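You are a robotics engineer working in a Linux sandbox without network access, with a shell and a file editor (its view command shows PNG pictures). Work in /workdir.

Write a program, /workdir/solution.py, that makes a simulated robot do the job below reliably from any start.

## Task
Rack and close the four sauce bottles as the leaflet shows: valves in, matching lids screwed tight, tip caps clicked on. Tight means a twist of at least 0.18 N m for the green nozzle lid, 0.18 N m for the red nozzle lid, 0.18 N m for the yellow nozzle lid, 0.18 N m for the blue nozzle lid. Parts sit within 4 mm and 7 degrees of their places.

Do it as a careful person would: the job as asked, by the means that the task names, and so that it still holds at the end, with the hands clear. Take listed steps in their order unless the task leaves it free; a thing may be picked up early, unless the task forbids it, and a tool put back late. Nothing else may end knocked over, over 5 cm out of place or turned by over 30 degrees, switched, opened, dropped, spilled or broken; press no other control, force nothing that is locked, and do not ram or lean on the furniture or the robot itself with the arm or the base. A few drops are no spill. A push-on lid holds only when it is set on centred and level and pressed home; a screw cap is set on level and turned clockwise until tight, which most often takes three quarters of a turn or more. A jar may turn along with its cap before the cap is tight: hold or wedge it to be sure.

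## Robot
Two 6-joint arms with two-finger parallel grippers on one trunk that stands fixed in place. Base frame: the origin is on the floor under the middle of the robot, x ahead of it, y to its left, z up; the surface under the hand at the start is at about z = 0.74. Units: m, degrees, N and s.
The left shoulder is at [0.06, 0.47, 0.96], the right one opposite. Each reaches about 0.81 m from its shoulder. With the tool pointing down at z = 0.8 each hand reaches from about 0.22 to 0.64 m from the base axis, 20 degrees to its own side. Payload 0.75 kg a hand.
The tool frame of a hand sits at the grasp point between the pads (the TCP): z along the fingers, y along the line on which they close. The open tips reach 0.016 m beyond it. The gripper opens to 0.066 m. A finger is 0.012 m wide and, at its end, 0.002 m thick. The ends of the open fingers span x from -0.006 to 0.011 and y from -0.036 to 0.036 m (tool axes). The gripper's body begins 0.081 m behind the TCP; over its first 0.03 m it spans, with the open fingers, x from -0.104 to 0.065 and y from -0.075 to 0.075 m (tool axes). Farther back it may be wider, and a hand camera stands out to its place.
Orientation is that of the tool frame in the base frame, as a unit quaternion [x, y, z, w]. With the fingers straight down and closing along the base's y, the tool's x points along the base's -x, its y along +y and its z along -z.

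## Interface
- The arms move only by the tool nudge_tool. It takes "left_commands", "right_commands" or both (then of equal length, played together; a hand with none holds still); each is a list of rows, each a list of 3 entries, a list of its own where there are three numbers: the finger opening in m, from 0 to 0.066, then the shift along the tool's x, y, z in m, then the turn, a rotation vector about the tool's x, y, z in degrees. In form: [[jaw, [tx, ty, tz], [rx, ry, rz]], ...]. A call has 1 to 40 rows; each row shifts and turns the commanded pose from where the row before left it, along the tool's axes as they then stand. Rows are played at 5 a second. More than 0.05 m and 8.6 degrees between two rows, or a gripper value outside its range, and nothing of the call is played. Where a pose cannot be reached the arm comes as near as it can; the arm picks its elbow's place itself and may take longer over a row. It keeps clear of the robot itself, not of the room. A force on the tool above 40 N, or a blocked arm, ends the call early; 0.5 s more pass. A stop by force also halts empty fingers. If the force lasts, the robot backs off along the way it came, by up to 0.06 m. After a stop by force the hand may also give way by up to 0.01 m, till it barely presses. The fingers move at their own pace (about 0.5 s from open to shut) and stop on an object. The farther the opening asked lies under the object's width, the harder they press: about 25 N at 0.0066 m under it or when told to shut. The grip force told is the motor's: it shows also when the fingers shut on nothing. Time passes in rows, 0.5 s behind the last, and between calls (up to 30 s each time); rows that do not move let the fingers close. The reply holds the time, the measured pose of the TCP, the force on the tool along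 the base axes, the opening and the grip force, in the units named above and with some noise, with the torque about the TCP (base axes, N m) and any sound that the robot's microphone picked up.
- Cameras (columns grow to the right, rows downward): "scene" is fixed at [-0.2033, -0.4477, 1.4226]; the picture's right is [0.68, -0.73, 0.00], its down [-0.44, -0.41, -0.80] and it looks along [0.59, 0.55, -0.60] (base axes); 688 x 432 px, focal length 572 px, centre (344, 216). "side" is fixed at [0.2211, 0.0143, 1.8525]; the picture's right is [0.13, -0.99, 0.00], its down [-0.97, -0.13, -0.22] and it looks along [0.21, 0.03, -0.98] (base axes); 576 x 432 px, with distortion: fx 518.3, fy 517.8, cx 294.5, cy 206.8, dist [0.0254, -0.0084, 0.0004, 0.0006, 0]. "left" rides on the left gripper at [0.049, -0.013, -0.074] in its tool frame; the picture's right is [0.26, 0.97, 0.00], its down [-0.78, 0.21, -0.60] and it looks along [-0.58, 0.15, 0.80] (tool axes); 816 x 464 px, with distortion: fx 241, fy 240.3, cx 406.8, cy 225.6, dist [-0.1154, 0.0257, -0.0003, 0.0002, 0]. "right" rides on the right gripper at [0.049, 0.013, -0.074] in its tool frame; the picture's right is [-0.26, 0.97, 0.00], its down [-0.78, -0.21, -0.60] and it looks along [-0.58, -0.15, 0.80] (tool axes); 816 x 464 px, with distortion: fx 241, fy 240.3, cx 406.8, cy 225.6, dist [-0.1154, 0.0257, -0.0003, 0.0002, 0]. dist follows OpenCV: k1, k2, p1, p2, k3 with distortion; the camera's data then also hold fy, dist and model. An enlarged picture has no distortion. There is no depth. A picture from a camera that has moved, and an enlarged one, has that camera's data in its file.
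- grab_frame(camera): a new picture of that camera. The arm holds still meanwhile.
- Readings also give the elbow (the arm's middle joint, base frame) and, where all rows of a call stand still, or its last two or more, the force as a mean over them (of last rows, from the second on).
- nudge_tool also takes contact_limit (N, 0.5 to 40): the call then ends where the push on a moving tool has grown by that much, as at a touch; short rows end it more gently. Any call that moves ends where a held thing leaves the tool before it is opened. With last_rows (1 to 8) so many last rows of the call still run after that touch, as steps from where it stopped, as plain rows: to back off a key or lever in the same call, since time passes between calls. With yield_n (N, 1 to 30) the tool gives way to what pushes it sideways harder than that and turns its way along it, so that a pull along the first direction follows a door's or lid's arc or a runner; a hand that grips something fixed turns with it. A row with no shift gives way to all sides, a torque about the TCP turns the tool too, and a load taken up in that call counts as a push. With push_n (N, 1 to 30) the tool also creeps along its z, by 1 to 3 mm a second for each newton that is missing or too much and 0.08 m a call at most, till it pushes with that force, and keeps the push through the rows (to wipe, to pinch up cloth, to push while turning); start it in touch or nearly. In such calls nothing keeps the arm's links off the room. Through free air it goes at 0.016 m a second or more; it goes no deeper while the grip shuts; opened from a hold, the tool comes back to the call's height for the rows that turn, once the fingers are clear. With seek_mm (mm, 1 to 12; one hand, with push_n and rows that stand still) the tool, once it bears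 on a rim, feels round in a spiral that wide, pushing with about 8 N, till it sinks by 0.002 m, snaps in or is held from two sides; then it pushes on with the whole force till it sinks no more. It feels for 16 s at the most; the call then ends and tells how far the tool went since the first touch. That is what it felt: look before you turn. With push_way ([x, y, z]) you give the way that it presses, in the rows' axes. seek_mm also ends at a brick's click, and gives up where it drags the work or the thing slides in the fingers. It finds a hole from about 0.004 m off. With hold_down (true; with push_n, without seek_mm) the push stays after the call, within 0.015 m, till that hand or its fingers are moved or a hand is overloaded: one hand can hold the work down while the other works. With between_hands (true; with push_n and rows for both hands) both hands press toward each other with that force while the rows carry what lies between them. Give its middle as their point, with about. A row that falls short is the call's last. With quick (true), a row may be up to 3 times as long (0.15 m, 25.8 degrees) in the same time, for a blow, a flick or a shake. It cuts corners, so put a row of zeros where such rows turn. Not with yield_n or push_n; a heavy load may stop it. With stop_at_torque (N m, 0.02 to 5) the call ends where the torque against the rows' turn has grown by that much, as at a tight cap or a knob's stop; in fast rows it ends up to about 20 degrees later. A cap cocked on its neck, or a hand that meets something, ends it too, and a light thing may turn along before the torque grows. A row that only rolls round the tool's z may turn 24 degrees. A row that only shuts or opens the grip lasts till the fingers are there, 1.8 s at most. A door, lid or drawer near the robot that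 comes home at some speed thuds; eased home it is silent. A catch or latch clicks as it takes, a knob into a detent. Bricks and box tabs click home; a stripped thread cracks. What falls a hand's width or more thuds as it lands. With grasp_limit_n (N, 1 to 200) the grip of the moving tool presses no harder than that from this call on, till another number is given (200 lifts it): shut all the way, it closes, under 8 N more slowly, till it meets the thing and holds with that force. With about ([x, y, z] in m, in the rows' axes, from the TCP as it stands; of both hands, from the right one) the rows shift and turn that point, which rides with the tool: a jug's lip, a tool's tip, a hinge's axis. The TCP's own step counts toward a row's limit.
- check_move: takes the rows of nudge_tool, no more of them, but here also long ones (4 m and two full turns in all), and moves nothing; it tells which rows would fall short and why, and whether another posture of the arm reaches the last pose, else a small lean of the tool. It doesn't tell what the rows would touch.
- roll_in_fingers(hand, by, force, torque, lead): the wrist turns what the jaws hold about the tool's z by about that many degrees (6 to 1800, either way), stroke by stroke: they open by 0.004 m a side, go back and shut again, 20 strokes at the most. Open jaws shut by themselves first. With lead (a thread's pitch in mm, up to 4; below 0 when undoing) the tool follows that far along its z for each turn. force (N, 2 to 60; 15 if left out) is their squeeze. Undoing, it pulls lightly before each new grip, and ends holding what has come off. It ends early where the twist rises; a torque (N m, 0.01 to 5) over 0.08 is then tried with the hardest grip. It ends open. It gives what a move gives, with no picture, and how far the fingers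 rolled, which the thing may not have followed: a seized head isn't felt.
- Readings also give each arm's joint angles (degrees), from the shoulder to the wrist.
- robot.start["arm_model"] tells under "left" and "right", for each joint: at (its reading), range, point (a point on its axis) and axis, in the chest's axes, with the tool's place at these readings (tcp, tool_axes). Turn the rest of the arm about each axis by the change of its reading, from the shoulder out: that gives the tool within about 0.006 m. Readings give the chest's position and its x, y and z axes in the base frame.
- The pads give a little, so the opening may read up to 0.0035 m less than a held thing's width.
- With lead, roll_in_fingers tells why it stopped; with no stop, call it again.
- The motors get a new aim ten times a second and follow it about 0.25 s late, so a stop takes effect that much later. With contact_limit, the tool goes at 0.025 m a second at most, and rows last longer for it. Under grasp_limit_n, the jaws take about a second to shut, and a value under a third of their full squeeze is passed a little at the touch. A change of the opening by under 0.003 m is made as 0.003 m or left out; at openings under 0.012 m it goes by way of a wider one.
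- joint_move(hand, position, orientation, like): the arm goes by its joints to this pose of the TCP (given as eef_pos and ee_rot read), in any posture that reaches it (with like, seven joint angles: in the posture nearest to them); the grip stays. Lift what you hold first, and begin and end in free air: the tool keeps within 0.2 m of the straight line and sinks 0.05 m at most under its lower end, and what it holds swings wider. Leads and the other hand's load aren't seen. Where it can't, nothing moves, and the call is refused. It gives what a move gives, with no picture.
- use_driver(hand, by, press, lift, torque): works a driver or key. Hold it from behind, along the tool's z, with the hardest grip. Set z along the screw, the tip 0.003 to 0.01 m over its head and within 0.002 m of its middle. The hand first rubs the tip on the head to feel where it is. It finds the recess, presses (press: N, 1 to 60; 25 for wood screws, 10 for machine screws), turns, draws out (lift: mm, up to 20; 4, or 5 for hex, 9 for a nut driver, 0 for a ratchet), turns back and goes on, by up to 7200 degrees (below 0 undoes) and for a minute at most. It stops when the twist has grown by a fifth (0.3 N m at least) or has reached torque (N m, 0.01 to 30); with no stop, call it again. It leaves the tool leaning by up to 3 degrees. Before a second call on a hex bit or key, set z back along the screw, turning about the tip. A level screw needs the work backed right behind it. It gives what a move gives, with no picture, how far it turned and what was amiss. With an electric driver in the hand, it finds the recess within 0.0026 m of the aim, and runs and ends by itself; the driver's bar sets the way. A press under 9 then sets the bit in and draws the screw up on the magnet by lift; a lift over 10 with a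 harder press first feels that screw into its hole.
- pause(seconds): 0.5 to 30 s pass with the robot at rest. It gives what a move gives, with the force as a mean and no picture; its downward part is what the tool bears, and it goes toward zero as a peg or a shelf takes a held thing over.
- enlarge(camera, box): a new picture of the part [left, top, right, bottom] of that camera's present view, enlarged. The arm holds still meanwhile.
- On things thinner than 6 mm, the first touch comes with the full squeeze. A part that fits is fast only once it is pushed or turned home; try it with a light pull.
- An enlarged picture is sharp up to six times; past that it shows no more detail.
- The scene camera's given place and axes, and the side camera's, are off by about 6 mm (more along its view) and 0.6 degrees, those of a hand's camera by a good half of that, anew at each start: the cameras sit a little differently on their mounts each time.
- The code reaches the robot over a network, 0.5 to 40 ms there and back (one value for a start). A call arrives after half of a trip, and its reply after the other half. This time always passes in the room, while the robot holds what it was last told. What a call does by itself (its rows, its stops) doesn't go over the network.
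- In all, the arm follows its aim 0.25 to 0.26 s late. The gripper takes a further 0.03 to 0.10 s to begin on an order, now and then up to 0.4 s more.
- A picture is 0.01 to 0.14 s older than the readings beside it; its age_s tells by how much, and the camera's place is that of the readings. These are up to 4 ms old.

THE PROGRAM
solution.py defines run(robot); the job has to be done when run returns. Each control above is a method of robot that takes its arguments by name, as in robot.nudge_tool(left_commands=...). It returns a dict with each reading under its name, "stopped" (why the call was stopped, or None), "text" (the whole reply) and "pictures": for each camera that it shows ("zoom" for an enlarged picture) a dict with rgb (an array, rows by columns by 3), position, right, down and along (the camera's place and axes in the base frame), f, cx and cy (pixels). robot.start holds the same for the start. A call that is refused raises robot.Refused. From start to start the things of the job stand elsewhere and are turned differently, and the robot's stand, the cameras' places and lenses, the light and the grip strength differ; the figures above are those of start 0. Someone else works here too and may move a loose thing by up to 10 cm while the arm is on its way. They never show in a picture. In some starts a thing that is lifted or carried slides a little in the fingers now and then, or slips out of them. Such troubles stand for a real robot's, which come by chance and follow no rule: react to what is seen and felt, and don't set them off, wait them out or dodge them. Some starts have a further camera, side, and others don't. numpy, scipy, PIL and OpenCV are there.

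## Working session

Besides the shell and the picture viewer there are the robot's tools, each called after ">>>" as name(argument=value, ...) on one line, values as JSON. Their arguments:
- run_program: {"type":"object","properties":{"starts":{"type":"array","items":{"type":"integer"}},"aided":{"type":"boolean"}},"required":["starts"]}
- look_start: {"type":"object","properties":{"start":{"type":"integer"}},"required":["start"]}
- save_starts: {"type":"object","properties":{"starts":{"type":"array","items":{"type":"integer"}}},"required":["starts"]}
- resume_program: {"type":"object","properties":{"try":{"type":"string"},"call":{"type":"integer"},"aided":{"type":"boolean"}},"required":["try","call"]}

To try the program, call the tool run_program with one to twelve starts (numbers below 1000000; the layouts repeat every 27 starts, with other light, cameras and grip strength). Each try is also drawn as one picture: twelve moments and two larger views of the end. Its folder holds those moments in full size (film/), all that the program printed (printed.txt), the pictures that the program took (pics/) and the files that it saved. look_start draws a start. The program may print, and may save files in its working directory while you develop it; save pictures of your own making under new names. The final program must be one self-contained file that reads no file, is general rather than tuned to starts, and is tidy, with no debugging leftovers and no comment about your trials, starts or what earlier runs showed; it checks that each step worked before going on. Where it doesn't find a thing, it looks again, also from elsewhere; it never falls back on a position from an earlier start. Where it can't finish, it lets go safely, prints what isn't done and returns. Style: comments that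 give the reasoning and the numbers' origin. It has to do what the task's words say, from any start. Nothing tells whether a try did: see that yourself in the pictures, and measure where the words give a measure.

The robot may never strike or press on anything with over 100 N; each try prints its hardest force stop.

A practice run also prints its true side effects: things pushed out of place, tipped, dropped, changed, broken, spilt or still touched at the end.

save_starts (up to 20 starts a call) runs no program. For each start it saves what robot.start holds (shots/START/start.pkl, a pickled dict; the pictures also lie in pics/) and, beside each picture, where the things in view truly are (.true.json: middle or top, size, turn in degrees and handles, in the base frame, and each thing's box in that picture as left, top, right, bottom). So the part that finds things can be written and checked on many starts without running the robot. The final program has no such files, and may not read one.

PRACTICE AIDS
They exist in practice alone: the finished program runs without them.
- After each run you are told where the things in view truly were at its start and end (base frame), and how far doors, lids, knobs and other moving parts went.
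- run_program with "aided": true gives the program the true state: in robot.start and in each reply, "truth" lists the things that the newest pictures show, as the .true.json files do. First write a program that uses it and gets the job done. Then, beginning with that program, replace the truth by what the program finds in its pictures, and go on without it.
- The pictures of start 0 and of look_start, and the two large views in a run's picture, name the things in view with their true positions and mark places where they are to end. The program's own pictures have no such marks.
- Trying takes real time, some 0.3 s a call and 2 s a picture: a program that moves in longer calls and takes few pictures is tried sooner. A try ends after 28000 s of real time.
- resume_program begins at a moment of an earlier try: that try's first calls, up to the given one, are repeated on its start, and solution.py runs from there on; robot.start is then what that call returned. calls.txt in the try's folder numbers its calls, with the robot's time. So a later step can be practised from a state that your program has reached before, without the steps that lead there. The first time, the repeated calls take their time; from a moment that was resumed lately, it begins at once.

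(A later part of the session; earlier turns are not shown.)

```bash
cd /workdir; cat src/i_job.py | tail -n +331; cat ksim.py
```

```text
        if bring(0.011) < 0.015 and bring(-0.003) < 0.003:
            return True
        bring(0.026)
        return False

    def mount_plate(self):
        if self.plate in self.lost():
            raise Trouble("the plate is not to be seen")
        self.take_plate()
        origin, (lifted, before, _, seat) = self.plate.frame, self.plate_way()
        try:
            self.carry_plate(lifted)
            if not any(self.hang_plate(before, seat) for _ in range(4)):
                raise Trouble("the plate does not go onto the pins")
        except Trouble:
            for arm in self.arms:
                arm.anchor()
                arm.held = arm.held if holds(arm) else None
            if any(arm.held for arm in self.arms):
                self.bodies()
                self.carry_plate(raised(self.plate.frame, max(0, lifted[2, 3] - self.plate.place[2])), lifted, origin)
            self.release_plate()
            self.lose(self.plate)
            raise
        self.release_plate()
        for arm in self.arms:
            off = plate_end(arm, self.look_at_end(arm, seat, 4 * MM, 1)) - plate_end(arm, seat)
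            if np.linalg.norm(off.mean(0)) > 7 * MM:
                self.lose(self.plate)
                raise Trouble("the plate does not lie on its posts")
        self.join_plate()

    def join_plate(self):
        """On its posts the plate is one body with the rack, and is placed by whichever of the two is in sight."""
        seat = self.plate_seat()
        self.plate.frame, self.plate.on = seat, self.rack
        self.plate.bodies = BODIES["plate"] + [(shape, inv(seat) @ at) for shape, at in self.rack.placed()]
        self.things = [thing for thing in self.things if thing not in (self.rack, self.plate)] + [self.plate]

    # The round parts.

    def centre_stack(self, place):
        """A bottle has some play in the rack, and all that is on it goes along."""
        for thing in self.stack(place):
            thing.frame = level(*place[:2], thing.place[2])

    def find_seat(self, arm, carrier, seat, entry):
        """Where this arm sees the seat: straight under the mouth, since that is what the part must meet."""
        mouth, (x, y) = seat + UP * entry, (0.025, 0.025) if carrier.round else (0.06, 0.1)
        near = carry(carrier.frame, mouth + list(itertools.product((-x, x), (-y, y), (-0.05, 0))))
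        for reach in (4 * MM, 8 * MM):
            fit = self.look(arm, carrier, reach, spread_of(carrier, reach, 3 * MM, 0.6), near)
            if fit.share > SEEN:
                if carrier.round:
                    self.centre_stack(carry(fit.frame, mouth))
                return carry(fit.frame, mouth) - UP * entry
        if carrier.round:
            raise Trouble(f"the {carrier.name} is not seen where it was")
        # The bottles may hide all of the rack, which stands where the arms were calibrated on it.
        return carry(carrier.frame, seat)

    def insert(self, arm, carrier, seat, yaw):
        """Offer the held part to its seat until it goes in, and lower it there; gives the seat's place."""
        part = arm.held
        how = HANDLING[part.kind]
        self.travel(arm, holding(arm, level(*carry(carrier.frame, seat) + UP * how.clear, yaw)))
        for offer in OFFERS:
            self.look_held(arm)
            place = self.find_seat(arm, carrier, seat, how.entry)
            mouth = level(*place + offer + UP * how.entry, yaw)
            ready = holding(arm, raised(mouth, 3.5 * MM))
            arm.move(ready, step=0.01)
            arm.settle(ready, arm.in_hand[:3, 3], 0.6 * MM)
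            # An aim 6.5 mm past a rim presses on it with no more than about 7 N.
            play({arm: arm.aims(spaced([arm.tool, holding(arm, raised(mouth, -6.5 * MM))], 0.005))})
            if foot(arm)[2] < mouth[2, 3] - 3.2 * MM:
                self.lower(arm, level(*foot(arm)[:2], place[2] + (part.kind == "cap") * 2 * MM, yaw))
                self.look_held(arm)
                if np.linalg.norm(foot(arm) - place) < 5 * MM and lean(arm.tool @ arm.in_hand) < 7:
                    return place
            arm.move(raised(arm.tool, place[2] + how.clear - foot(arm)[2]), step=0.015)
        raise Trouble(f"the {part.name} does not go onto the {carrier.name}")

    def set_on(self, part, move, carrier, seat):
        arm, goal = move.arm, self.fetch(part, move)
        arm.heard = ""
        place = self.insert(arm, carrier, seat, yaw_of(goal))
        self.unload(arm)
        part.on = carrier
        part.fast = part.kind == "cap" and self.click(arm)
        self.withdraw(arm)
        self.locate(arm, part, 4 * MM)
        off = part.place - place
        if not part.fast and (np.hypot(*off[:2]) > 4 * MM or abs(off[2]) > 4 * MM):
            part.on = None
            raise Trouble(f"the {part.name} is seen {off.round(4)} m off its seat")

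    def bring(self, kind, colour, patient):
        """Bring a part to its seat, by way of the table where no single grip will do. While it
        is patient, it leaves a part that is hemmed in until others have gone."""
        carrier, seat = self.carrier(kind, colour)
        place = carry(carrier.frame, seat)
        for _ in range(4):
            plans = [(part, *self.plan(part, place)) for part in self.loose() if part.kind == kind and part.colour in (colour, "orange")]
            if not plans:
                raise Trouble(f"no {kind} for the {colour} slot is to be seen")
            part, room, move, direct = max(plans, key=lambda plan: min(plan[1], ENOUGH) + ENOUGH / 2 * plan[3]
                                           - 0.002 * np.linalg.norm(plan[0].place - place))
            if room < ENOUGH - 2 * MM and patient:
                return
            if room < LEAST:
                self.make_room(lambda but: self.plan(part, place, but)[0], [part.place, place])
                room, move, direct = self.plan(part, place)
                if room <= 0:
                    raise Trouble(f"no hand has room for the {part.name}")
            if direct:
                return self.set_on(part, move, carrier, seat)
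            self.relocate(part, move)

    def click(self, arm):
        """Press the cap in the fingers home, each time harder; tells whether it was heard to snap."""
        goal, push = raised(arm.tool, -1 * MM), 0
        for harder in (17, 24, 31):
            if "snap" not in arm.heard:
                play({arm: ramp(arm, goal, push, harder)}, still=2)
                push = harder
        play({arm: ramp(arm, arm.tool, push, 0)})
        return "snap" in arm.heard

    def press_cap(self, cap):
        takes = self.takes(cap)
        move = best_move(takes, takes)
        self.grasp(cap, move)
        move.arm.heard = ""
        cap.fast = self.click(move.arm)
        self.withdraw(move.arm)
        self.locate(move.arm, cap, 4 * MM)

    def swing(self, arm, grip, first, last, press=0.0, readings=1):
        """Turn the hand about a lid from one heading to another; gives the mean twist at so many headings on the way."""
        aims, twists = ramp(arm, grip(first), 2, press) if press else [], []
        for a, b in itertools.pairwise(np.linspace(first, last, readings + 1)):
            headings = np.linspace(a, b, int(abs(a - b) / (4.5 if readings > 1 else 6.5)) + 2)[1:]
            play({arm: aims + arm.aims([grip(heading) for heading in headings], -press * UP)}, still=0)
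            aims = []
            twists.append(arm.moment[2])
        return np.mean(twists)

    def stroke(self, arm, lid, grip, span, press, readings=1):
        """Take the lid by its cone with the fingertips on its top, press, turn, and let go; gives the twist."""
        self.follow(arm, lid)
        play({arm: arm.aims([raised(grip(span[0]), 2 * MM), grip(span[0])], -2 * UP)})
        arm.grip(0.0, still=2)
        if abs(arm.width - width_of(lid)) > 5 * MM:
            raise Trouble(f"the fingers shut to {arm.width} m on the {lid.name}'s cone")
        felt = self.swing(arm, grip, *span, press, readings)
        play({arm: ramp(arm, arm.tool, press, 1)}, still=0)
        arm.jaw = jaw_for(width_of(lid))
        play({arm: arm.aims([arm.tool])})
        return felt

    def screw(self, lid):
        """Run a lid down its thread in long light strokes, then turn it in short hard ones until it resists."""
        arm, tilt, long, short = self.strokes(lid)
        tight, heading = TABLE + BASE.height + TIGHT_AT, short.mean()

        def grip(heading):
            return grip_pose(lid.place + UP * cone_height(tilt), heading, tilt)

        def above(heading):
            return raised(grip(heading), 5 * MM)

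        self.park(self.other(arm))
        arm.jaw = jaw_for(width_of(lid))
        self.travel(arm, raised(grip(heading), 0.04))
        self.follow(arm, lid)
        arm.move(above(heading), step=0.015)
        # From where it is set on, a lid takes about 560 degrees.
        for _ in range(int(np.ceil(min(560, (lid.place[2] - tight) / PITCH * 360) / np.ptp(long)))):
            self.swing(arm, above, heading, long[0])
            self.stroke(arm, lid, grip, long, LIGHT_PRESS)
            heading = long[1]
        self.swing(arm, above, heading, short[0])
        idle, twists = self.swing(arm, above, *short, readings=3), []
        while len(twists) < 2 or np.mean(twists[-2:]) < TWIST:
            if len(twists) == 10:
                raise Trouble(f"the {lid.name} does not get tight")
            self.swing(arm, above, *short[::-1])
            twists.append(self.stroke(arm, lid, grip, short, HARD_PRESS + np.clip(len(twists) - 2, 0, 3), 3) - idle)
        self.rise(arm, 0.02)
        self.follow(arm, lid)
        if lid.place[2] > tight + 3 * MM:
            raise Trouble(f"the {lid.name} sticks {lid.place[2] - tight:.4f} m above its seat")
        lid.fast = True

    def follow(self, arm, lid):
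        self.locate(arm, lid, 4 * MM)
        self.centre_stack(lid.place)

    # The whole.

    def assemble(self, kind, colour, patient):
        """Do one step of the leaflet, after setting right whatever has got lost or has toppled."""
        self.seek(kind)
        for part in self.loose():
            if part.angle:
                self.stand_up(part)
        if kind == "plate":
            return self.plate.on or self.mount_plate()
        if self.seated(kind, colour) is None:
            self.bring(kind, colour, patient)
        part = self.seated(kind, colour)
        if part is not None and not self.is_done(kind, colour):
            self.screw(part) if kind == "lid" else self.press_cap(part)

    def work(self):
        self.survey()
        for (below, kind), patient, colour in itertools.product(itertools.pairwise((None, *KINDS)), (True, False, False), ORDER):
            for _ in range(3):
                if self.is_done(kind, colour) or below and not self.is_done(below, colour):
                    break
                try:
                    self.assemble(kind, colour, patient)
                    for arm in self.arms:
                        arm.dislike[:] = 0
                    break
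                except Trouble as trouble:
                    print(trouble)
                    self.recover()
        for arm in self.arms:
            self.park(arm)


def run(robot):
    job = Job(robot)
    try:
        job.work()
    except Trouble as trouble:
        print(trouble)
        job.recover()
    missing = ["plate"] * (job.plate.on is None) + [
        f"{colour} {kind}" for kind in KINDS[1:] for colour in COLOURS if not job.is_done(kind, colour)]
    print("Not done: " + ", ".join(missing) if missing else "All four bottles are racked and closed.")
# kinematic dry run of the job logic with perfect tracking and vision
from dev import *
import sys,time,lib,types,traceback
def world(s,seed=0,shuffle=False):
    rng=np.random.default_rng(1000*seed+s)
    start=pickle.load(open(f'shots/{s%27}/start.pkl','rb'))
    job=Job(types.SimpleNamespace(start=start)); x,y,a=RACKS[s%27]
    job.rack=Thing('rack',level(x,y,yaw=np.radians(a)))
    job.leaflet=Thing('leaflet',job.rack.frame@level(rng.uniform(.10,.17),rng.uniform(-.03,.08),0,np.radians(rng.uniform(-10,10))))
    job.furniture=FURNITURE+[(b,pose(job.rack.place*[1,1,0])) for b,_ in NEIGHBOURS]
    job.things=[job.rack]; T=true_things(s)
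    for p in job.parts:
        m=[t for t in T if (t.kind,t.colour)==(p.kind,p.colour)]
        if m: T.remove(m[0]); p.frame=m[0].frame; job.things.append(p)
    if abs(yaw_of(job.plate.frame))>1.6: job.plate.frame=job.plate.frame@level(0,0,0,np.pi)
    # leaflet must not stand on parts
    for _ in range(30):
        P=np.vstack([p.corners() for p in job.things]); 
        if LEAFLET.distance(carry(inv(job.leaflet.frame),P)).min()>0.012: break
        job.leaflet.frame=pose((0.005,0,0))@job.leaflet.frame
    job.things.append(job.leaflet)
    places=[p.place.copy() for p in job.things if p.round]
    if shuffle: job.things=[t for t in job.things if not t.round]
    for p in job.lost():
        while True:
            s2=rng.integers(27); c=[t for t in true_things(s2) if t.kind==p.kind]
            q=c[rng.integers(len(c))].place+np.r_[x-RACKS[s2][0],y-RACKS[s2][1],0]+np.r_[rng.normal(0,0.008,2),0]
            if q[0]>0.22 and job.distances(np.array([q+UP*0.005]),[])[0]>p.shape.radius+0.018: break
        p.frame=level(*q); job.things.append(p)
    for a in job.arms: a.aim=a.joints=a.joints_for(job.home(a),a.joints_for(between(a.tool,job.home(a),0.5),a.joints))
    job.rng=rng
    return job
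def dry(job,verbose=False,drop=0.0):
    S=types.SimpleNamespace(calls=0,rows=0,pics=0,moves=[],strokes=[],bad=[],lid=None,turned=collections.Counter(),true={},drops=[],right=[],armed=False,width=0)
    rng=job.rng
    def play(aims,still=1,**k):
        S.calls+=1; n=0
        for i in range(max(map(len,aims.values()))):
            c=max(a.rows_needed(p[i]) if i<len(p) else 1 for a,p in aims.items()); n+=c
            for a,p in aims.items():
                if i<len(p): a.aim=p[i]
        S.rows+=n+still+2.5
        for a,p in aims.items():
            if p: a.joints=a.goal
            if a.jaw: a.width=a.jaw
            elif not a.held and not (S.width==0): a.width=S.width
            a.heard+='snap'; a.moment=np.array([0,0,0.35 if S.lid and S.turned[S.lid]>560 and not a.jaw else 0.08])
    lib.play=play; Arm.anchor=lambda s:None
    def look(self,arm,thing,reach,spread,points=None,view=None,frame=None):
        S.pics+=view is None; self.bodies(); f=thing.frame if frame is None else frame
        if thing.kind=='lid' and thing.on and thing.kind=='lid': f=f.copy(); f[2,3]=thing.on.place[2]+max(0.1205,0.127-S.turned[thing]/90*MM)
        if thing is not arm.held and f[2,3]<TABLE: f=raised(f,TABLE-f[2,3])
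        return Fit(f.copy(),0.8,100)
    Bench.look=look
    def glance(self,arm): S.pics+=1; return 1
    Bench.glance=glance; Bench.survey=lambda s:None
    keep={n:getattr(Job,n) for n in ('fetch','strokes','stroke','grasp','take_plate','seek','examine','travel','unload','screw')}
    def fetch(s,p,m):
        S.moves.append((p.name,m.arm.hand[0],int(round(180-lean(m.take))),int(round(180-lean(m.put))),int(p.angle),round(float(m.room)*1000,1))); verbose and print(S.moves[-1],(p.place*1000).round(),(m.put[:3,3]*1000).round()); r=keep['fetch'](s,p,m); S.armed=rng.random()<drop and not S.moves[-1][4]; return r
    def strokes(s,l): r=keep['strokes'](s,l); S.strokes.append((r[0].hand[0],int(r[1]),int(np.ptp(r[2])),int(np.ptp(r[3])))); return r
    def stroke(s,arm,lid,grip,span,*a): S.lid=lid; S.width=width_of(lid); r=keep['stroke'](s,arm,lid,grip,span,*a); S.turned[lid]+=np.ptp(span); return r
    def grasp(s,p,m): S.width=m.width; return keep['grasp'](s,p,m)
    def take_plate(s):
        keep['take_plate'](s)
        for a in s.arms: a.width=TAB
    def travel(s,arm,goal):
        if S.armed and arm.held:
            S.armed=False; p=arm.held; c=between(arm.tool,goal,rng.uniform(0.2,0.6))[:3,3]
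            for k in range(500):
                t=p.at(level(*(c[:2]+rng.normal(0,0.04+k*2e-4,2)),yaw=rng.uniform(0,6.3)),rng.choice(HANDLING[p.kind].rests))
                if t.place[0]>s.rack.place[0]-0.26 and t.place[1]>s.rack.place[1]-0.36 and s.distances(carry(t.placed()[0][1],p.shape.skin),[p]).min()>0.001: break
            S.true[p]=t; S.drops.append((p.name,int(t.angle))); verbose and print('DROP',S.drops[-1],t.place.round(3),round(np.degrees(yaw_of(t.frame)))); arm.width=0; S.width=0
            raise Trouble('slip')
        keep['travel'](s,arm,goal)
    def unload(s,arm):
        p=arm.held
        if holds(arm):
            b=arm.tool@arm.in_hand; how=HANDLING[p.kind]; a=lean(b); mid=carry(b,UP*p.shape.height/2)
            S.true[p]=p.at(level(*mid[:2],yaw=np.arctan2(b[1,2],b[0,2])),0 if a<how.rights+3 else min(how.rests,key=lambda r:abs(r-a)))
        keep['unload'](s,arm)
    def examine(s,p,place,rests):
        m=s.viewpoint(p,place)
        if m.room<=0: S.bad.append('no viewpoint')
        else: s.park(s.other(m.arm)); m.arm.jaw=OPEN; s.travel(m.arm,m.take)
        p.lay(S.true[p].frame,S.true[p].angle); s.things.append(p); return True
    def seek(s,kind):
        for p in s.lost(): examine(s,p,S.true[p].place,[])
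    for n in keep:
        if n in locals(): setattr(Job,n,locals()[n])
    lib.print=lambda *a:(str(a[0])!='slip' and S.bad.append(str(a[0])),verbose and print(*a))
    try: job.work()
    except Exception: S.bad.append(traceback.format_exc()[-900:])
    for n,f in keep.items(): setattr(Job,n,f)
    return S
if __name__=='__main__':
  import os
  seed=int(os.environ.get('SEED',0)); drop=float(os.environ.get('DROP',0)); sh=bool(os.environ.get('SHUF'))
  for s in map(int,sys.argv[1:]):
    job=world(s,seed,sh); t0=time.time(); S=dry(job,len(sys.argv)==2,drop)
    done=sum(job.is_done(k,c) for k in KINDS[1:] for c in COLOURS)
    print(s,(job.rack.place[:2]).round(2),'OK' if done==16 else f'FAIL {done}','cpu',round(time.time()-t0),'calls',S.calls,'s',int(S.rows/5),'moves',len(S.moves),'low',[(m[0],m[5]) for m in S.moves if m[5]<4],'tilt',max(m[2] for m in S.moves or [(0,0,0)]),' '.join(f'{a}{b}/{c}/{d}' for a,b,c,d in S.strokes),S.drops or '',[b[-300:] for b in dict.fromkeys(S.bad)][:3] or '',flush=True)
```

```bash
cd /workdir; cat src/g_bench.py; cat exp/devwrap.py exp/hooks.py
```

```text
# ------------------------------------------------------------------ the bench

KINDS = ("plate", "bottle", "valve", "lid", "cap")
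# Where each arm looks from: x and y from the rack's middle (y toward its own side), height,
# heading (toward its own side) and tilt. The poses differ in every joint, so that the
# pictures tell the joints' errors apart, and together they cover that half of the table.
LOOKOUTS = [(-0.13, 0.10, 0.99, -20, 12), (-0.17, 0.02, 0.96, -15, 35), (-0.16, 0.15, 0.95, -50, 45),
            (-0.06, 0.18, 0.97, -65, 22), (-0.10, 0.03, 0.96, 15, 20), (-0.24, 0.05, 1.02, -25, 0),
            (-0.22, 0.30, 1.04, 0, 10), (0.0, 0.27, 1.04, -5, 18), (-0.03, 0.40, 1.06, -75, 15)]
# More of them, steeply from above, for a part that the others do not show.
OVERHEADS = [(x, y, 1.0, heading, 10) for x, y, heading in (
    (-0.2, 0.0, -60), (-0.2, 0.15, 0), (-0.2, 0.33, -90), (-0.08, 0.3, 40), (0.05, 0.25, -20),
    (0.14, 0.33, -60), (-0.02, 0.12, -40), (-0.12, 0.2, -110))]
# The least share of its edges that far views must show of a part; a cap is only a few pixels wide.
PLAIN = {"bottle": 0.4, "valve": 0.35, "lid": 0.45, "cap": 0.2}
# A near picture shows about half of the edges of a part that is there, under a third of one that is not.
SEEN = 0.38
MATCH = 0.45


class Bench:
    """The arms, what is known of the things on the table, and the looking that it comes from."""

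    def __init__(self, robot):
        self.arms = [Arm(robot, hand) for hand in HANDS]
        self.plate = Thing("plate", pose())
        self.parts = [self.plate] + [Thing(kind, pose(), "orange" if kind == "valve" else colour)
                                     for kind in KINDS[1:] for colour in COLOURS]
        # The things whose places are known; the places of those that a glance
        # has wrongly taken for gone; and how often each lost one has been sought.
        self.things, self.trusted, self.sought = [], {}, collections.Counter()
        self.furniture = FURNITURE
        self.sightings = []
        self.rack = self.leaflet = None

    def lost(self):
        return [part for part in self.parts if part not in self.things]

    def loose(self):
        held = [arm.held for arm in self.arms]
        return [part for part in self.parts if part in self.things and part.on is None and part not in held]

    def lose(self, *parts):
        self.things = [thing for thing in self.things if thing not in parts]
        for part in parts:
            part.on = None
            part.lay(part.frame)

    def bodies(self, but=()):
        for arm in self.arms:
            if arm.held:
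                arm.held.frame = arm.tool @ arm.in_hand
        return bodies_of(self.things, but)

    # Getting about.

    def other(self, arm):
        return self.arms[1 - self.arms.index(arm)]

    def in_reach(self, arm, goal):
        """The goal, drawn toward the shoulder as far as is needed."""
        inward = unit((arm.chain.shoulder - goal[:3, 3]) * [1, 1, 0])
        poses = np.array([pose(inward * pull) @ goal for pull in np.arange(0, 0.25, 0.01)])
        return poses[(posture(arm, poses)[2] > 0.012).argmax()]

    def home(self, arm):
        """High on the arm's own side, out of the other's way."""
        return pose((0.36, 0.42 * arm.side, 1.09), tool_axes(-10 * arm.side, 10))

    def gaps(self, arm):
        """A function that tells the arm's clearance at poses."""
        obstacles = self.bodies([arm.held]) + self.furniture
        held = (arm.held, arm.in_hand) if arm.held else None
        return lambda poses: clearance(arm, poses, arm.jaw or arm.width, obstacles, held, self.other(arm))

    def travel(self, arm, goal):
        corners = route(arm.tool, goal, self.gaps(arm), self.rack.place[:2] + EDGES if arm.held else None)
        if corners is None:
            raise NoWay(f"the {arm.hand} arm finds no free way to {goal[:3, 3].round(3)}")
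        arm.move(*corners, step=0.025 if arm.held else 0.04)
        if apart(arm.tool, goal)[0] > 0.015:
            raise Trouble(f"the {arm.hand} arm did not get to {goal[:3, 3].round(3)}")

    def rise(self, arm, least=0.0):
        """Go straight up, by at least so much, until the hand is clear of all things."""
        poses = np.array([raised(arm.tool, lift) for lift in np.arange(least, least + 0.09, 0.005)])
        best = np.minimum(self.gaps(arm)(poses), 0.01).argmax()
        if best or least:
            arm.move(self.in_reach(arm, poses[best]) if posture(arm, poses)[2][best] < 0 else poses[best], step=0.02)

    def park(self, arm):
        if apart(arm.tool, self.home(arm))[0] > 0.03:
            self.travel(arm, self.home(arm))

    # Looking from afar.

    def sight(self, view, thing, reach, frame=None):
        """Note where a view shows a thing that may be off by reach; tells whether it does."""
        self.sightings = [s for s in self.sightings if s[:2] != (view, thing)]
        spread = spread_of(thing, max(reach, 3 * MM), max(reach, 3 * MM), max(reach / 0.003, 1))
        fit = fit_thing(view, thing, self.bodies([thing]), reach, spread, frame)
        if fit.share > 0.5 and fit.count > 15:
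            fit.frame = inv(view.eye) @ fit.frame
            self.sightings.append((view, thing, fit))
            return True
        return False

    def sight_rack(self, view):
        return any(self.sight(view, self.rack, 0.012, frame) for frame in racks_by_labels(view)[:1])

    def sight_all(self, views, things, reach):
        """Sight the things in the views that are near enough to them, and fit everything anew."""
        for thing, view in itertools.product(things, views):
            if np.linalg.norm(thing.place - view.eye[:3, 3]) < 0.55:
                self.sight(view, thing, reach)
        adjust(self.arms, self.sightings)
        for view in views:
            view.arm.place_view(view)

    def find_rack(self):
        for arm, x, y in itertools.product(self.arms, (0.34, 0.27, 0.41), (0.12, 0.2)):
            arm.move(self.in_reach(arm, pose((x, y * arm.side, 1.05), tool_axes(-15 * arm.side, 15))))
            view = arm.view()
            view.balance(BARE)
            for frame in racks_by_labels(view)[:1]:
                self.rack = Thing("rack", level(*frame[:2, 3]))
                if self.sight_rack(view):
                    self.things.append(self.rack)
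                    return
            arm.move(self.home(arm))
        raise Trouble("the rack's base is not to be seen")

    def look_around(self, arm, lookouts):
        """Yield the arm's views from those lookouts that it can get to."""
        self.park(self.other(arm))
        arm.jaw = OPEN
        for x, y, z, heading, tilt in lookouts:
            place = (max(self.rack.place[0] + x, 0.27), self.rack.place[1] + y * arm.side, z)
            goals = np.array([self.in_reach(arm, pose(place + UP * lift, tool_axes(heading * arm.side, tilt)))
                              for lift in (0, 0.03, 0.06)])
            free = self.gaps(arm)(goals) > 0.03
            if free.any():
                with contextlib.suppress(NoWay):
                    # Before the leaflet is found, the straight legs between the lookouts are the safe ones.
                    self.travel(arm, goals[free.argmax()]) if self.leaflet else arm.move(goals[free.argmax()])
                    yield arm.view()

    def chart(self, views):
        return Chart(views, self.rack.place[:2] + (0.01, 0.03), (0.31, 0.45))

    def detect(self, chart, kind):
        """Place the lost parts of a kind where the chart's views show them; gives those found."""
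        wanted = [part for part in self.lost() if part.kind == kind]
        if not wanted:
            return []
        if kind == "plate":
            score, self.plate.frame = find_plate(chart, self.bodies())
            # The row of holes scores about 0.65.
            self.things += wanted * (score > 0.4)
        elif kind == "bottle":
            rims = chart.rings(BOTTLE.height, 19.5 * MM, self.leaflet.placed())
            # Rim and outline together score over 1.1 for a bottle and under 0.9 for anything else.
            found = [part for vote, share, part in self.candidates(chart, rims, wanted[0], 8) if vote + share > 0.98]
            found = found[:len(wanted)]
            misses = [sauce_misses(chart.views, bottle, self.bodies() + bodies_of(found, [bottle])) for bottle in found]
            for part, bottle in zip(min(itertools.permutations(wanted, len(found)), key=lambda order: sum(
                    miss[COLOURS.index(part.colour)] for miss, part in zip(misses, order))), found):
                part.frame = bottle.frame
                self.things.append(part)
        else:
            for colour, votes in chart.discs({part.colour for part in wanted}, wanted[0].shape.radius, self.bodies()).items():
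                own = [part for part in wanted if part.colour == colour]
                found = [part for vote, _, part in self.candidates(chart, votes, own[0], len(own) + 4) if vote > 0.35]
                for part, seen in zip(own, found):
                    part.frame = seen.frame
                    self.things.append(part)
        return [part for part in wanted if part in self.things]

    def candidates(self, chart, votes, like, count):
        """Vote, share of edges seen, and a stand-in, for the peaks where such a part may stand; best first."""
        found = []
        for vote, place in chart.peaks(votes, count, like.shape.radius + 0.02):
            part = like.at(level(*place))
            taken = [np.linalg.norm((thing.place - place)[:2]) < thing.shape.radius for thing in self.things if thing.round]
            if vote > 0.2 and not any(taken):
                found.append((vote, evidence(chart.views, part, self.bodies()), part))
        return sorted((entry for entry in found if entry[1] > PLAIN[like.kind]), key=lambda entry: -entry[0] * (entry[1] + 0.2))

    def survey(self):
        """Find the rack, calibrate the arms on it, and then on each further thing that is found."""
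        for arm in self.arms:
            arm.anchor()
        play({arm: arm.aims(spaced([arm.tool, self.in_reach(arm, raised(arm.tool, max(0, 1.05 - arm.tool[2, 3]))),
                                    self.home(arm)])) for arm in self.arms})
        self.find_rack()
        views = []
        for arm in self.arms:
            own = []
            for view in self.look_around(arm, LOOKOUTS):
                own.append(view)
                view.balance(BARE)
                if self.sight_rack(view):
                    adjust(self.arms, self.sightings)
            arm.move(self.home(arm))
            arm.picture.gains = np.median([view.gains for view in own], axis=0)
            fit_mount(arm, own)
            adjust(self.arms, self.sightings)
            views += own
        self.take_stock(views)

    def take_stock(self, views):
        """Find all things in the views, the large ones first, since they hide the small ones."""
        self.sight_all(views, [self.rack], 0.008)
        chart = self.chart(views)
        self.sight_all(views, [self.rack] + self.detect(chart, "plate"), 0.005)
        self.leaflet = Thing("leaflet", find_leaflet(views, self.rack))
        self.things.append(self.leaflet)
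        self.sight_all(views, self.detect(chart, "bottle"), 0.004)
        for kind in ("lid", "valve", "cap"):
            self.sight_all(views, self.detect(chart, kind), 0)
        self.furniture = FURNITURE + [(block, pose(self.rack.place * [1, 1, 0])) for block, _ in NEIGHBOURS]

    # Looking from near by.

    def look(self, arm, thing, reach, spread, points=None, view=None, frame=None):
        """Fit a thing as this arm sees it now, in an enlarged picture of it or of some points of it."""
        self.bodies()
        view = view or arm.zoom(around(thing.corners() if points is None else points, reach))
        return fit_thing(view, thing, self.bodies([thing]), reach, spread, frame)

    def locate(self, arm, part, reach, view=None):
        """Correct the place of a part that rests on something; one that is not seen there is lost."""
        for reach, view in ((reach, view), (0.012, None)):
            fit = self.look(arm, part, reach, spread_of(part, reach, 3 * MM, 1 if part.on else 0.4), view=view)
            if fit.share > SEEN:
                part.frame = levelled(fit.frame)
                return
        self.lose(part)
        raise Trouble(f"the {part.name} is not seen where it was")

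    def gone(self, view, part):
        """Whether a view that has a clear sight of a loose part's place shows it empty."""
        shape, blockers = part.shape, self.bodies([part])
        points = carry(part.frame, shape.skin * [0.4, 0.4, 0.6] if part.round else shape.skin)
        clear = in_sight(view, points, view.blockers + blockers, 4 * MM) & view.inside(view.project(points), 20)
        other, sight = self.other(view.arm), part.place - view.eye[:3, 3]
        middles, radii = arm_balls(other, other.tool[None], other.jaw)
        if part.angle or clear.mean() < 0.7 or np.linalg.norm(sight) > 0.36 or any(
                np.linalg.norm(np.cross(middles[0] - view.eye[:3, 3], unit(sight)), axis=1) < radii + 0.03):
            return False
        if part.kind in ("bottle", "plate"):
            return fit_thing(view, part, blockers, 5 * MM, spread_of(part, 5 * MM, 3 * MM, 1)).share < 0.3
        return view.sample(view.mask(part.colour), view.project(points[clear])).mean() < 0.2

    def glance(self, arm):
        """A wide picture, in which the loose parts nearby must still be where they were."""
        view = arm.view()
        gone = [part for part in self.loose()
                if np.linalg.norm(part.place - self.trusted.get(part, 0)) > 0.01 and self.gone(view, part)]
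        if gone:
            self.lose(*gone)
            raise Trouble("no longer where it was: " + ", ".join(part.name for part in gone))
        return view


# ======================= DEV ONLY =======================
import pickle as _pk, time as _tm, os as _os, traceback as _tb, sys as _sys, types as _ty, io as _io
class Logged:
    def __init__(s, robot, n0=0):
        s._r=robot; s.start=robot.start; s.Refused=robot.Refused; s.n=n0; s.t0=_tm.time(); s.truth=robot.start.get('truth')
        s.f=open('calls.pkl','wb'); s._dump('start',{},robot.start)
    def _dump(s,name,k,r):
        q=r if isinstance(r,str) else {**{a:b for a,b in r.items() if a!='pictures'},'pictures':{c:{a:b for a,b in v.items() if a!='rgb'} for c,v in r.get('pictures',{}).items()}}
        _pk.dump((s.n,name,k,q,_tm.time()-s.t0),s.f); s.f.flush()
    def __getattr__(s,name):
        if name.startswith('_'): raise AttributeError(name)
        def call(**k):
            s.n+=1
            try: r=getattr(s._r,name)(**k)
            except s._r.Refused as e: s._dump(name,k,str(e)); raise
            s._dump(name,k,r); NOW[0]=s.n
            if r.get('truth'): s.truth=r['truth']
            return r
        return call
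_LOG=[None]; NOW=[0]
def log(*a):
    if _LOG[0] is None: _LOG[0]=open('dev.txt','w')
    print(f'[{NOW[0]}]',*[np.round(x,4).tolist() if isinstance(x,(np.ndarray,float)) else x for x in a],file=_LOG[0],flush=True)
_NAMED={}
def _named():
    G=globals(); N={k:v for k,v in G.items() if (k!="Job" or isinstance(v,type)) and isinstance(v,type) and v.__module__==__name__ or type(v).__name__ in('Round','Slab','Block','Wires')}
    N.update({('BODIES',k):v for k,v in BODIES.items()}); N.update({('FINGERS',k):v[1] for k,v in enumerate(FINGERS)}); return N
def _mk(c): return c.__new__(c)
class _P(_pk.Pickler):
    def __init__(s,f,robot): super().__init__(f); s.ids={id(v):k for k,v in _named().items()}; s.ids[id(robot)]='robot'; s.ids[id(_mk)]='_mk'
    def persistent_id(s,o): return s.ids.get(id(o))
    def reducer_override(s,o):
        if isinstance(o,View):
            d={k:v for k,v in o.__dict__.items() if k not in('smooth','hsv','rgb','cache')}; d['rgb']=o.rgb.astype(np.uint8); return _mk,(View,),d
        return NotImplemented
class _U(_pk.Unpickler):
    def __init__(s,f,robot): super().__init__(f); s.N=_named(); s.N['robot']=robot; s.N['_mk']=_mk
    def persistent_load(s,k): return s.N[k]
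def _setstate(s,d): s.__dict__.update(d); s.rgb=s.rgb.astype(np.float32); s.smooth=cv2.GaussianBlur(s.rgb,(0,0),0.8)
def save_job(job,tag):
    with open(f'job_{tag}_{job.robot.n}.pkl','wb') as f: _P(f,job.robot).dump(job)
    log('checkpoint',tag)
def load_job(path,robot=None):
    View.__setstate__=_setstate
    try: return _U(open(path,'rb'),robot).load()
    finally: del View.__setstate__
def shot(view,thing,fit,blockers):
    img=cv2.convertScaleAbs(view.rgb[:,:,::-1],alpha=1.25); P,T=visible_edges(view,fit.frame,thing.bodies,blockers,7)
    if len(P):
        for u,v in view.project(carry(fit.frame,P)): cv2.circle(img,(int(u*16),int(v*16)),16,(255,0,255) if thing.colour=='yellow' or thing.kind=='valve' else (0,255,255),-1,cv2.LINE_AA,4)
    cv2.putText(img,f'{NOW[0]} {thing.name} {fit.share:.2f}',(8,26),0,0.9,(255,255,0),2)
    _os.makedirs('fit',exist_ok=True); cv2.imwrite(f'fit/{NOW[0]:04d}_{thing.kind}.jpg',img)
def resume(robot):
    """the job of the newest checkpoint whose arms stand as they do now"""
    import glob
    for f in sorted(glob.glob('/workdir/runs/*/job_*.pkl'),reverse=True):
        try: key=_pk.load(open(f.replace('.pkl','.key'),'rb'))
        except Exception: continue
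        if abs(key[0]-robot.start['clock'])<0.25 and np.abs(np.array(key[1])-np.r_[robot.start['left_eef_pos'],robot.start['right_eef_pos']]).max()<0.002:
            R=Logged(robot,int(f.split('_')[-1][:-4])); NOW[0]=R.n; job=load_job(f,R); log('resumed',f)
            for a in job.arms: a.read(robot.start)
            return job
    return None
def checkpoint(job,tag):
    r=job.robot.pause(seconds=0.5)
    for a in job.arms: a.read(r)
    save_job(job,tag); _pk.dump((r['clock'],np.r_[r['left_eef_pos'],r['right_eef_pos']]),open(f'job_{tag}_{job.robot.n}.key','wb'))
def state(arm,tag=''):
    log(tag,arm.hand,'tool',(arm.tool[:3,3]*1000).round(1),'F',arm.force,'M',arm.moment,'w',round(arm.width*1000,1),'sq',arm.squeeze,'lead',np.degrees(arm.aim-arm.joints).round(2))
def begin(robot):
    job=resume(robot) if robot.start['clock']>1 else None
    global JOB; JOB=job
    if job: return job
    JOB=job=Job(Logged(robot))
    for arm in job.arms: arm.anchor()
    play({arm:arm.aims(spaced([arm.tool,pose(UP*max(0,1.05-arm.tool[2,3]))@arm.tool,job.home(arm)],0.04,7.5)) for arm in job.arms})
    job.find_rack()
    for arm in job.arms: job.look_around(arm)
    job.survey(); job.views=[]; job.sightings=[]; checkpoint(job,'survey')
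    return job


# ---- dev hooks: logging and checkpoints from outside
def _mm(v): return np.round(np.asarray(v)*1000,1).tolist()
def _wrap(cls,name,before=None,after=None):
    f=getattr(cls,name)
    def g(self,*a,**k):
        if before: before(self,*a,**k)
        r=f(self,*a,**k)
        if after: after(self,r,*a,**k)
        return r
    setattr(cls,name,g)
_print=print
def print(*a,**k):
    if k: return _print(*a,**k)
    log('!!',*a); _print(f'[{NOW[0]}]',*[str(x)[:150] for x in a])
_fit_thing=fit_thing; _LAST=[None]; SHOTS=True
def fit_thing(view,thing,blockers,*a,**k):
    r=_fit_thing(view,thing,blockers,*a,**k); _LAST[0]=(view,blockers,r); return r
def _look_after(self,fit,arm,thing,reach,spread,points=None,view=None,frame=None):
    log('  look',arm.hand[0],thing.name,'held' if arm.held is thing else '',round(fit.share,2),fit.count,(untwist(inv(thing.frame if frame is None else frame)@fit.frame)*np.repeat([1000,57.3],3)).round(1))
    if SHOTS: shot(_LAST[0][0],thing,fit,_LAST[0][1])
_wrap(Bench,'look',None,_look_after)
def _gone_before(self,view,part): _LAST[0]=None
def _gone_after(self,r,view,part):
    if _LAST[0] is not None or r: log('  gone?',part.name,r,_LAST[0] and (round(_LAST[0][2].share,2),_LAST[0][2].count))
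_wrap(Bench,'gone',_gone_before,_gone_after)
_wrap(Bench,'detect',None,lambda s,r,chart,kind: r and log('detect',[(p.name,_mm(p.place[:2])) for p in r]))
_wrap(Bench,'candidates',None,lambda s,r,chart,votes,like,count: log('  cand',like.name,[(round(a,2),round(b,2)) for a,b,c in r]))
_wrap(Bench,'seek',lambda s: s.lost() and log('SEEK',[p.name for p in s.lost()]))
_wrap(Job,'fetch',lambda s,p,m: log('FETCH',p.name,_mm(p.place),m.arm.hand,'tilt',m.tilt,'h',m.take_heading,m.put_heading,'room',_mm(m.room),'to',_mm(m.place)))
_wrap(Job,'grasp',None,lambda s,r,arm,p,t,h: log('  grasped w',_mm(arm.width),'sq',arm.squeeze,'pad-part',_mm(carry(arm.tool,PAD)-p.place)))
_wrap(Job,'lower',lambda s,arm,p,h: log('  lower from',_mm(foot(arm)-p)),lambda s,r,arm,p,h: log('  lowered',_mm(foot(arm)-p),arm.force))
_wrap(Job,'insert',None,lambda s,r,arm,*a: log('  inserted',_mm(foot(arm)-r),'lean',round(lean(arm.tool@arm.in_hand),1)))
_wrap(Job,'withdraw',None,lambda s,r,arm,p: log('  stands',p.name,_mm(p.place)))
_wrap(Job,'click',None,lambda s,r,arm: log('  click',r,arm.force))
_wrap(Job,'strokes',None,lambda s,r,lid: log('STROKES',lid.name,r[0].hand,*r[1:]))
_wrap(Job,'stroke',None,lambda s,r,arm,grip,first,last,press,n: log('  stroke',press,r,'z',_mm(carry(grip(first),PAD)[2])))
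_wrap(Job,'hang_plate',None,lambda s,r,*a: log('hang',r))
_wrap(Job,'plate_grips',None,lambda s,r,but=(): but or log('  plate room',_mm(r[0])))
_wrap(Job,'recover',lambda s: log('RECOVER'))
def _assemble_before(s,kind,colour,patient):
    if CHECKPOINTS and s.robot.n-s.__dict__.get('ck',-99)>20: s.ck=s.robot.n; s.sightings=[]; checkpoint(s,kind+colour)
    log('=====',kind,colour,'cpu',round(_tm.process_time()),'real',round(_tm.time()-s.robot.t0))
CHECKPOINTS=True
_wrap(Job,'assemble',_assemble_before)
_settle=Arm.settle
def _settle2(self,goal,point=(0,0,0),*a,**k):
    n=NOW[0]; _settle(self,goal,point,*a,**k); log('  settle',NOW[0]-n,_mm(carry(self.tool,point)-carry(goal,point)))
Arm.settle=_settle2
_survey=Bench.survey
Bench.survey=lambda s: None if s.leaflet else _survey(s)
_run=run
def run(robot):
    global JOB
    job=resume(robot) if robot.start['clock']>1 else None
    if job is None: R=Logged(robot); job=Job(R); job.robot=R
    JOB=job; Job.__new__=lambda c,*a: job if a else object.__new__(c); Job.__init__=lambda *a: None
    try: _run(job.robot)
    except Exception: _print(_tb.format_exc()[-900:]); log(_tb.format_exc())
    log('END cpu',round(_tm.process_time()),'real',round(_tm.time()-job.robot.t0))
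```

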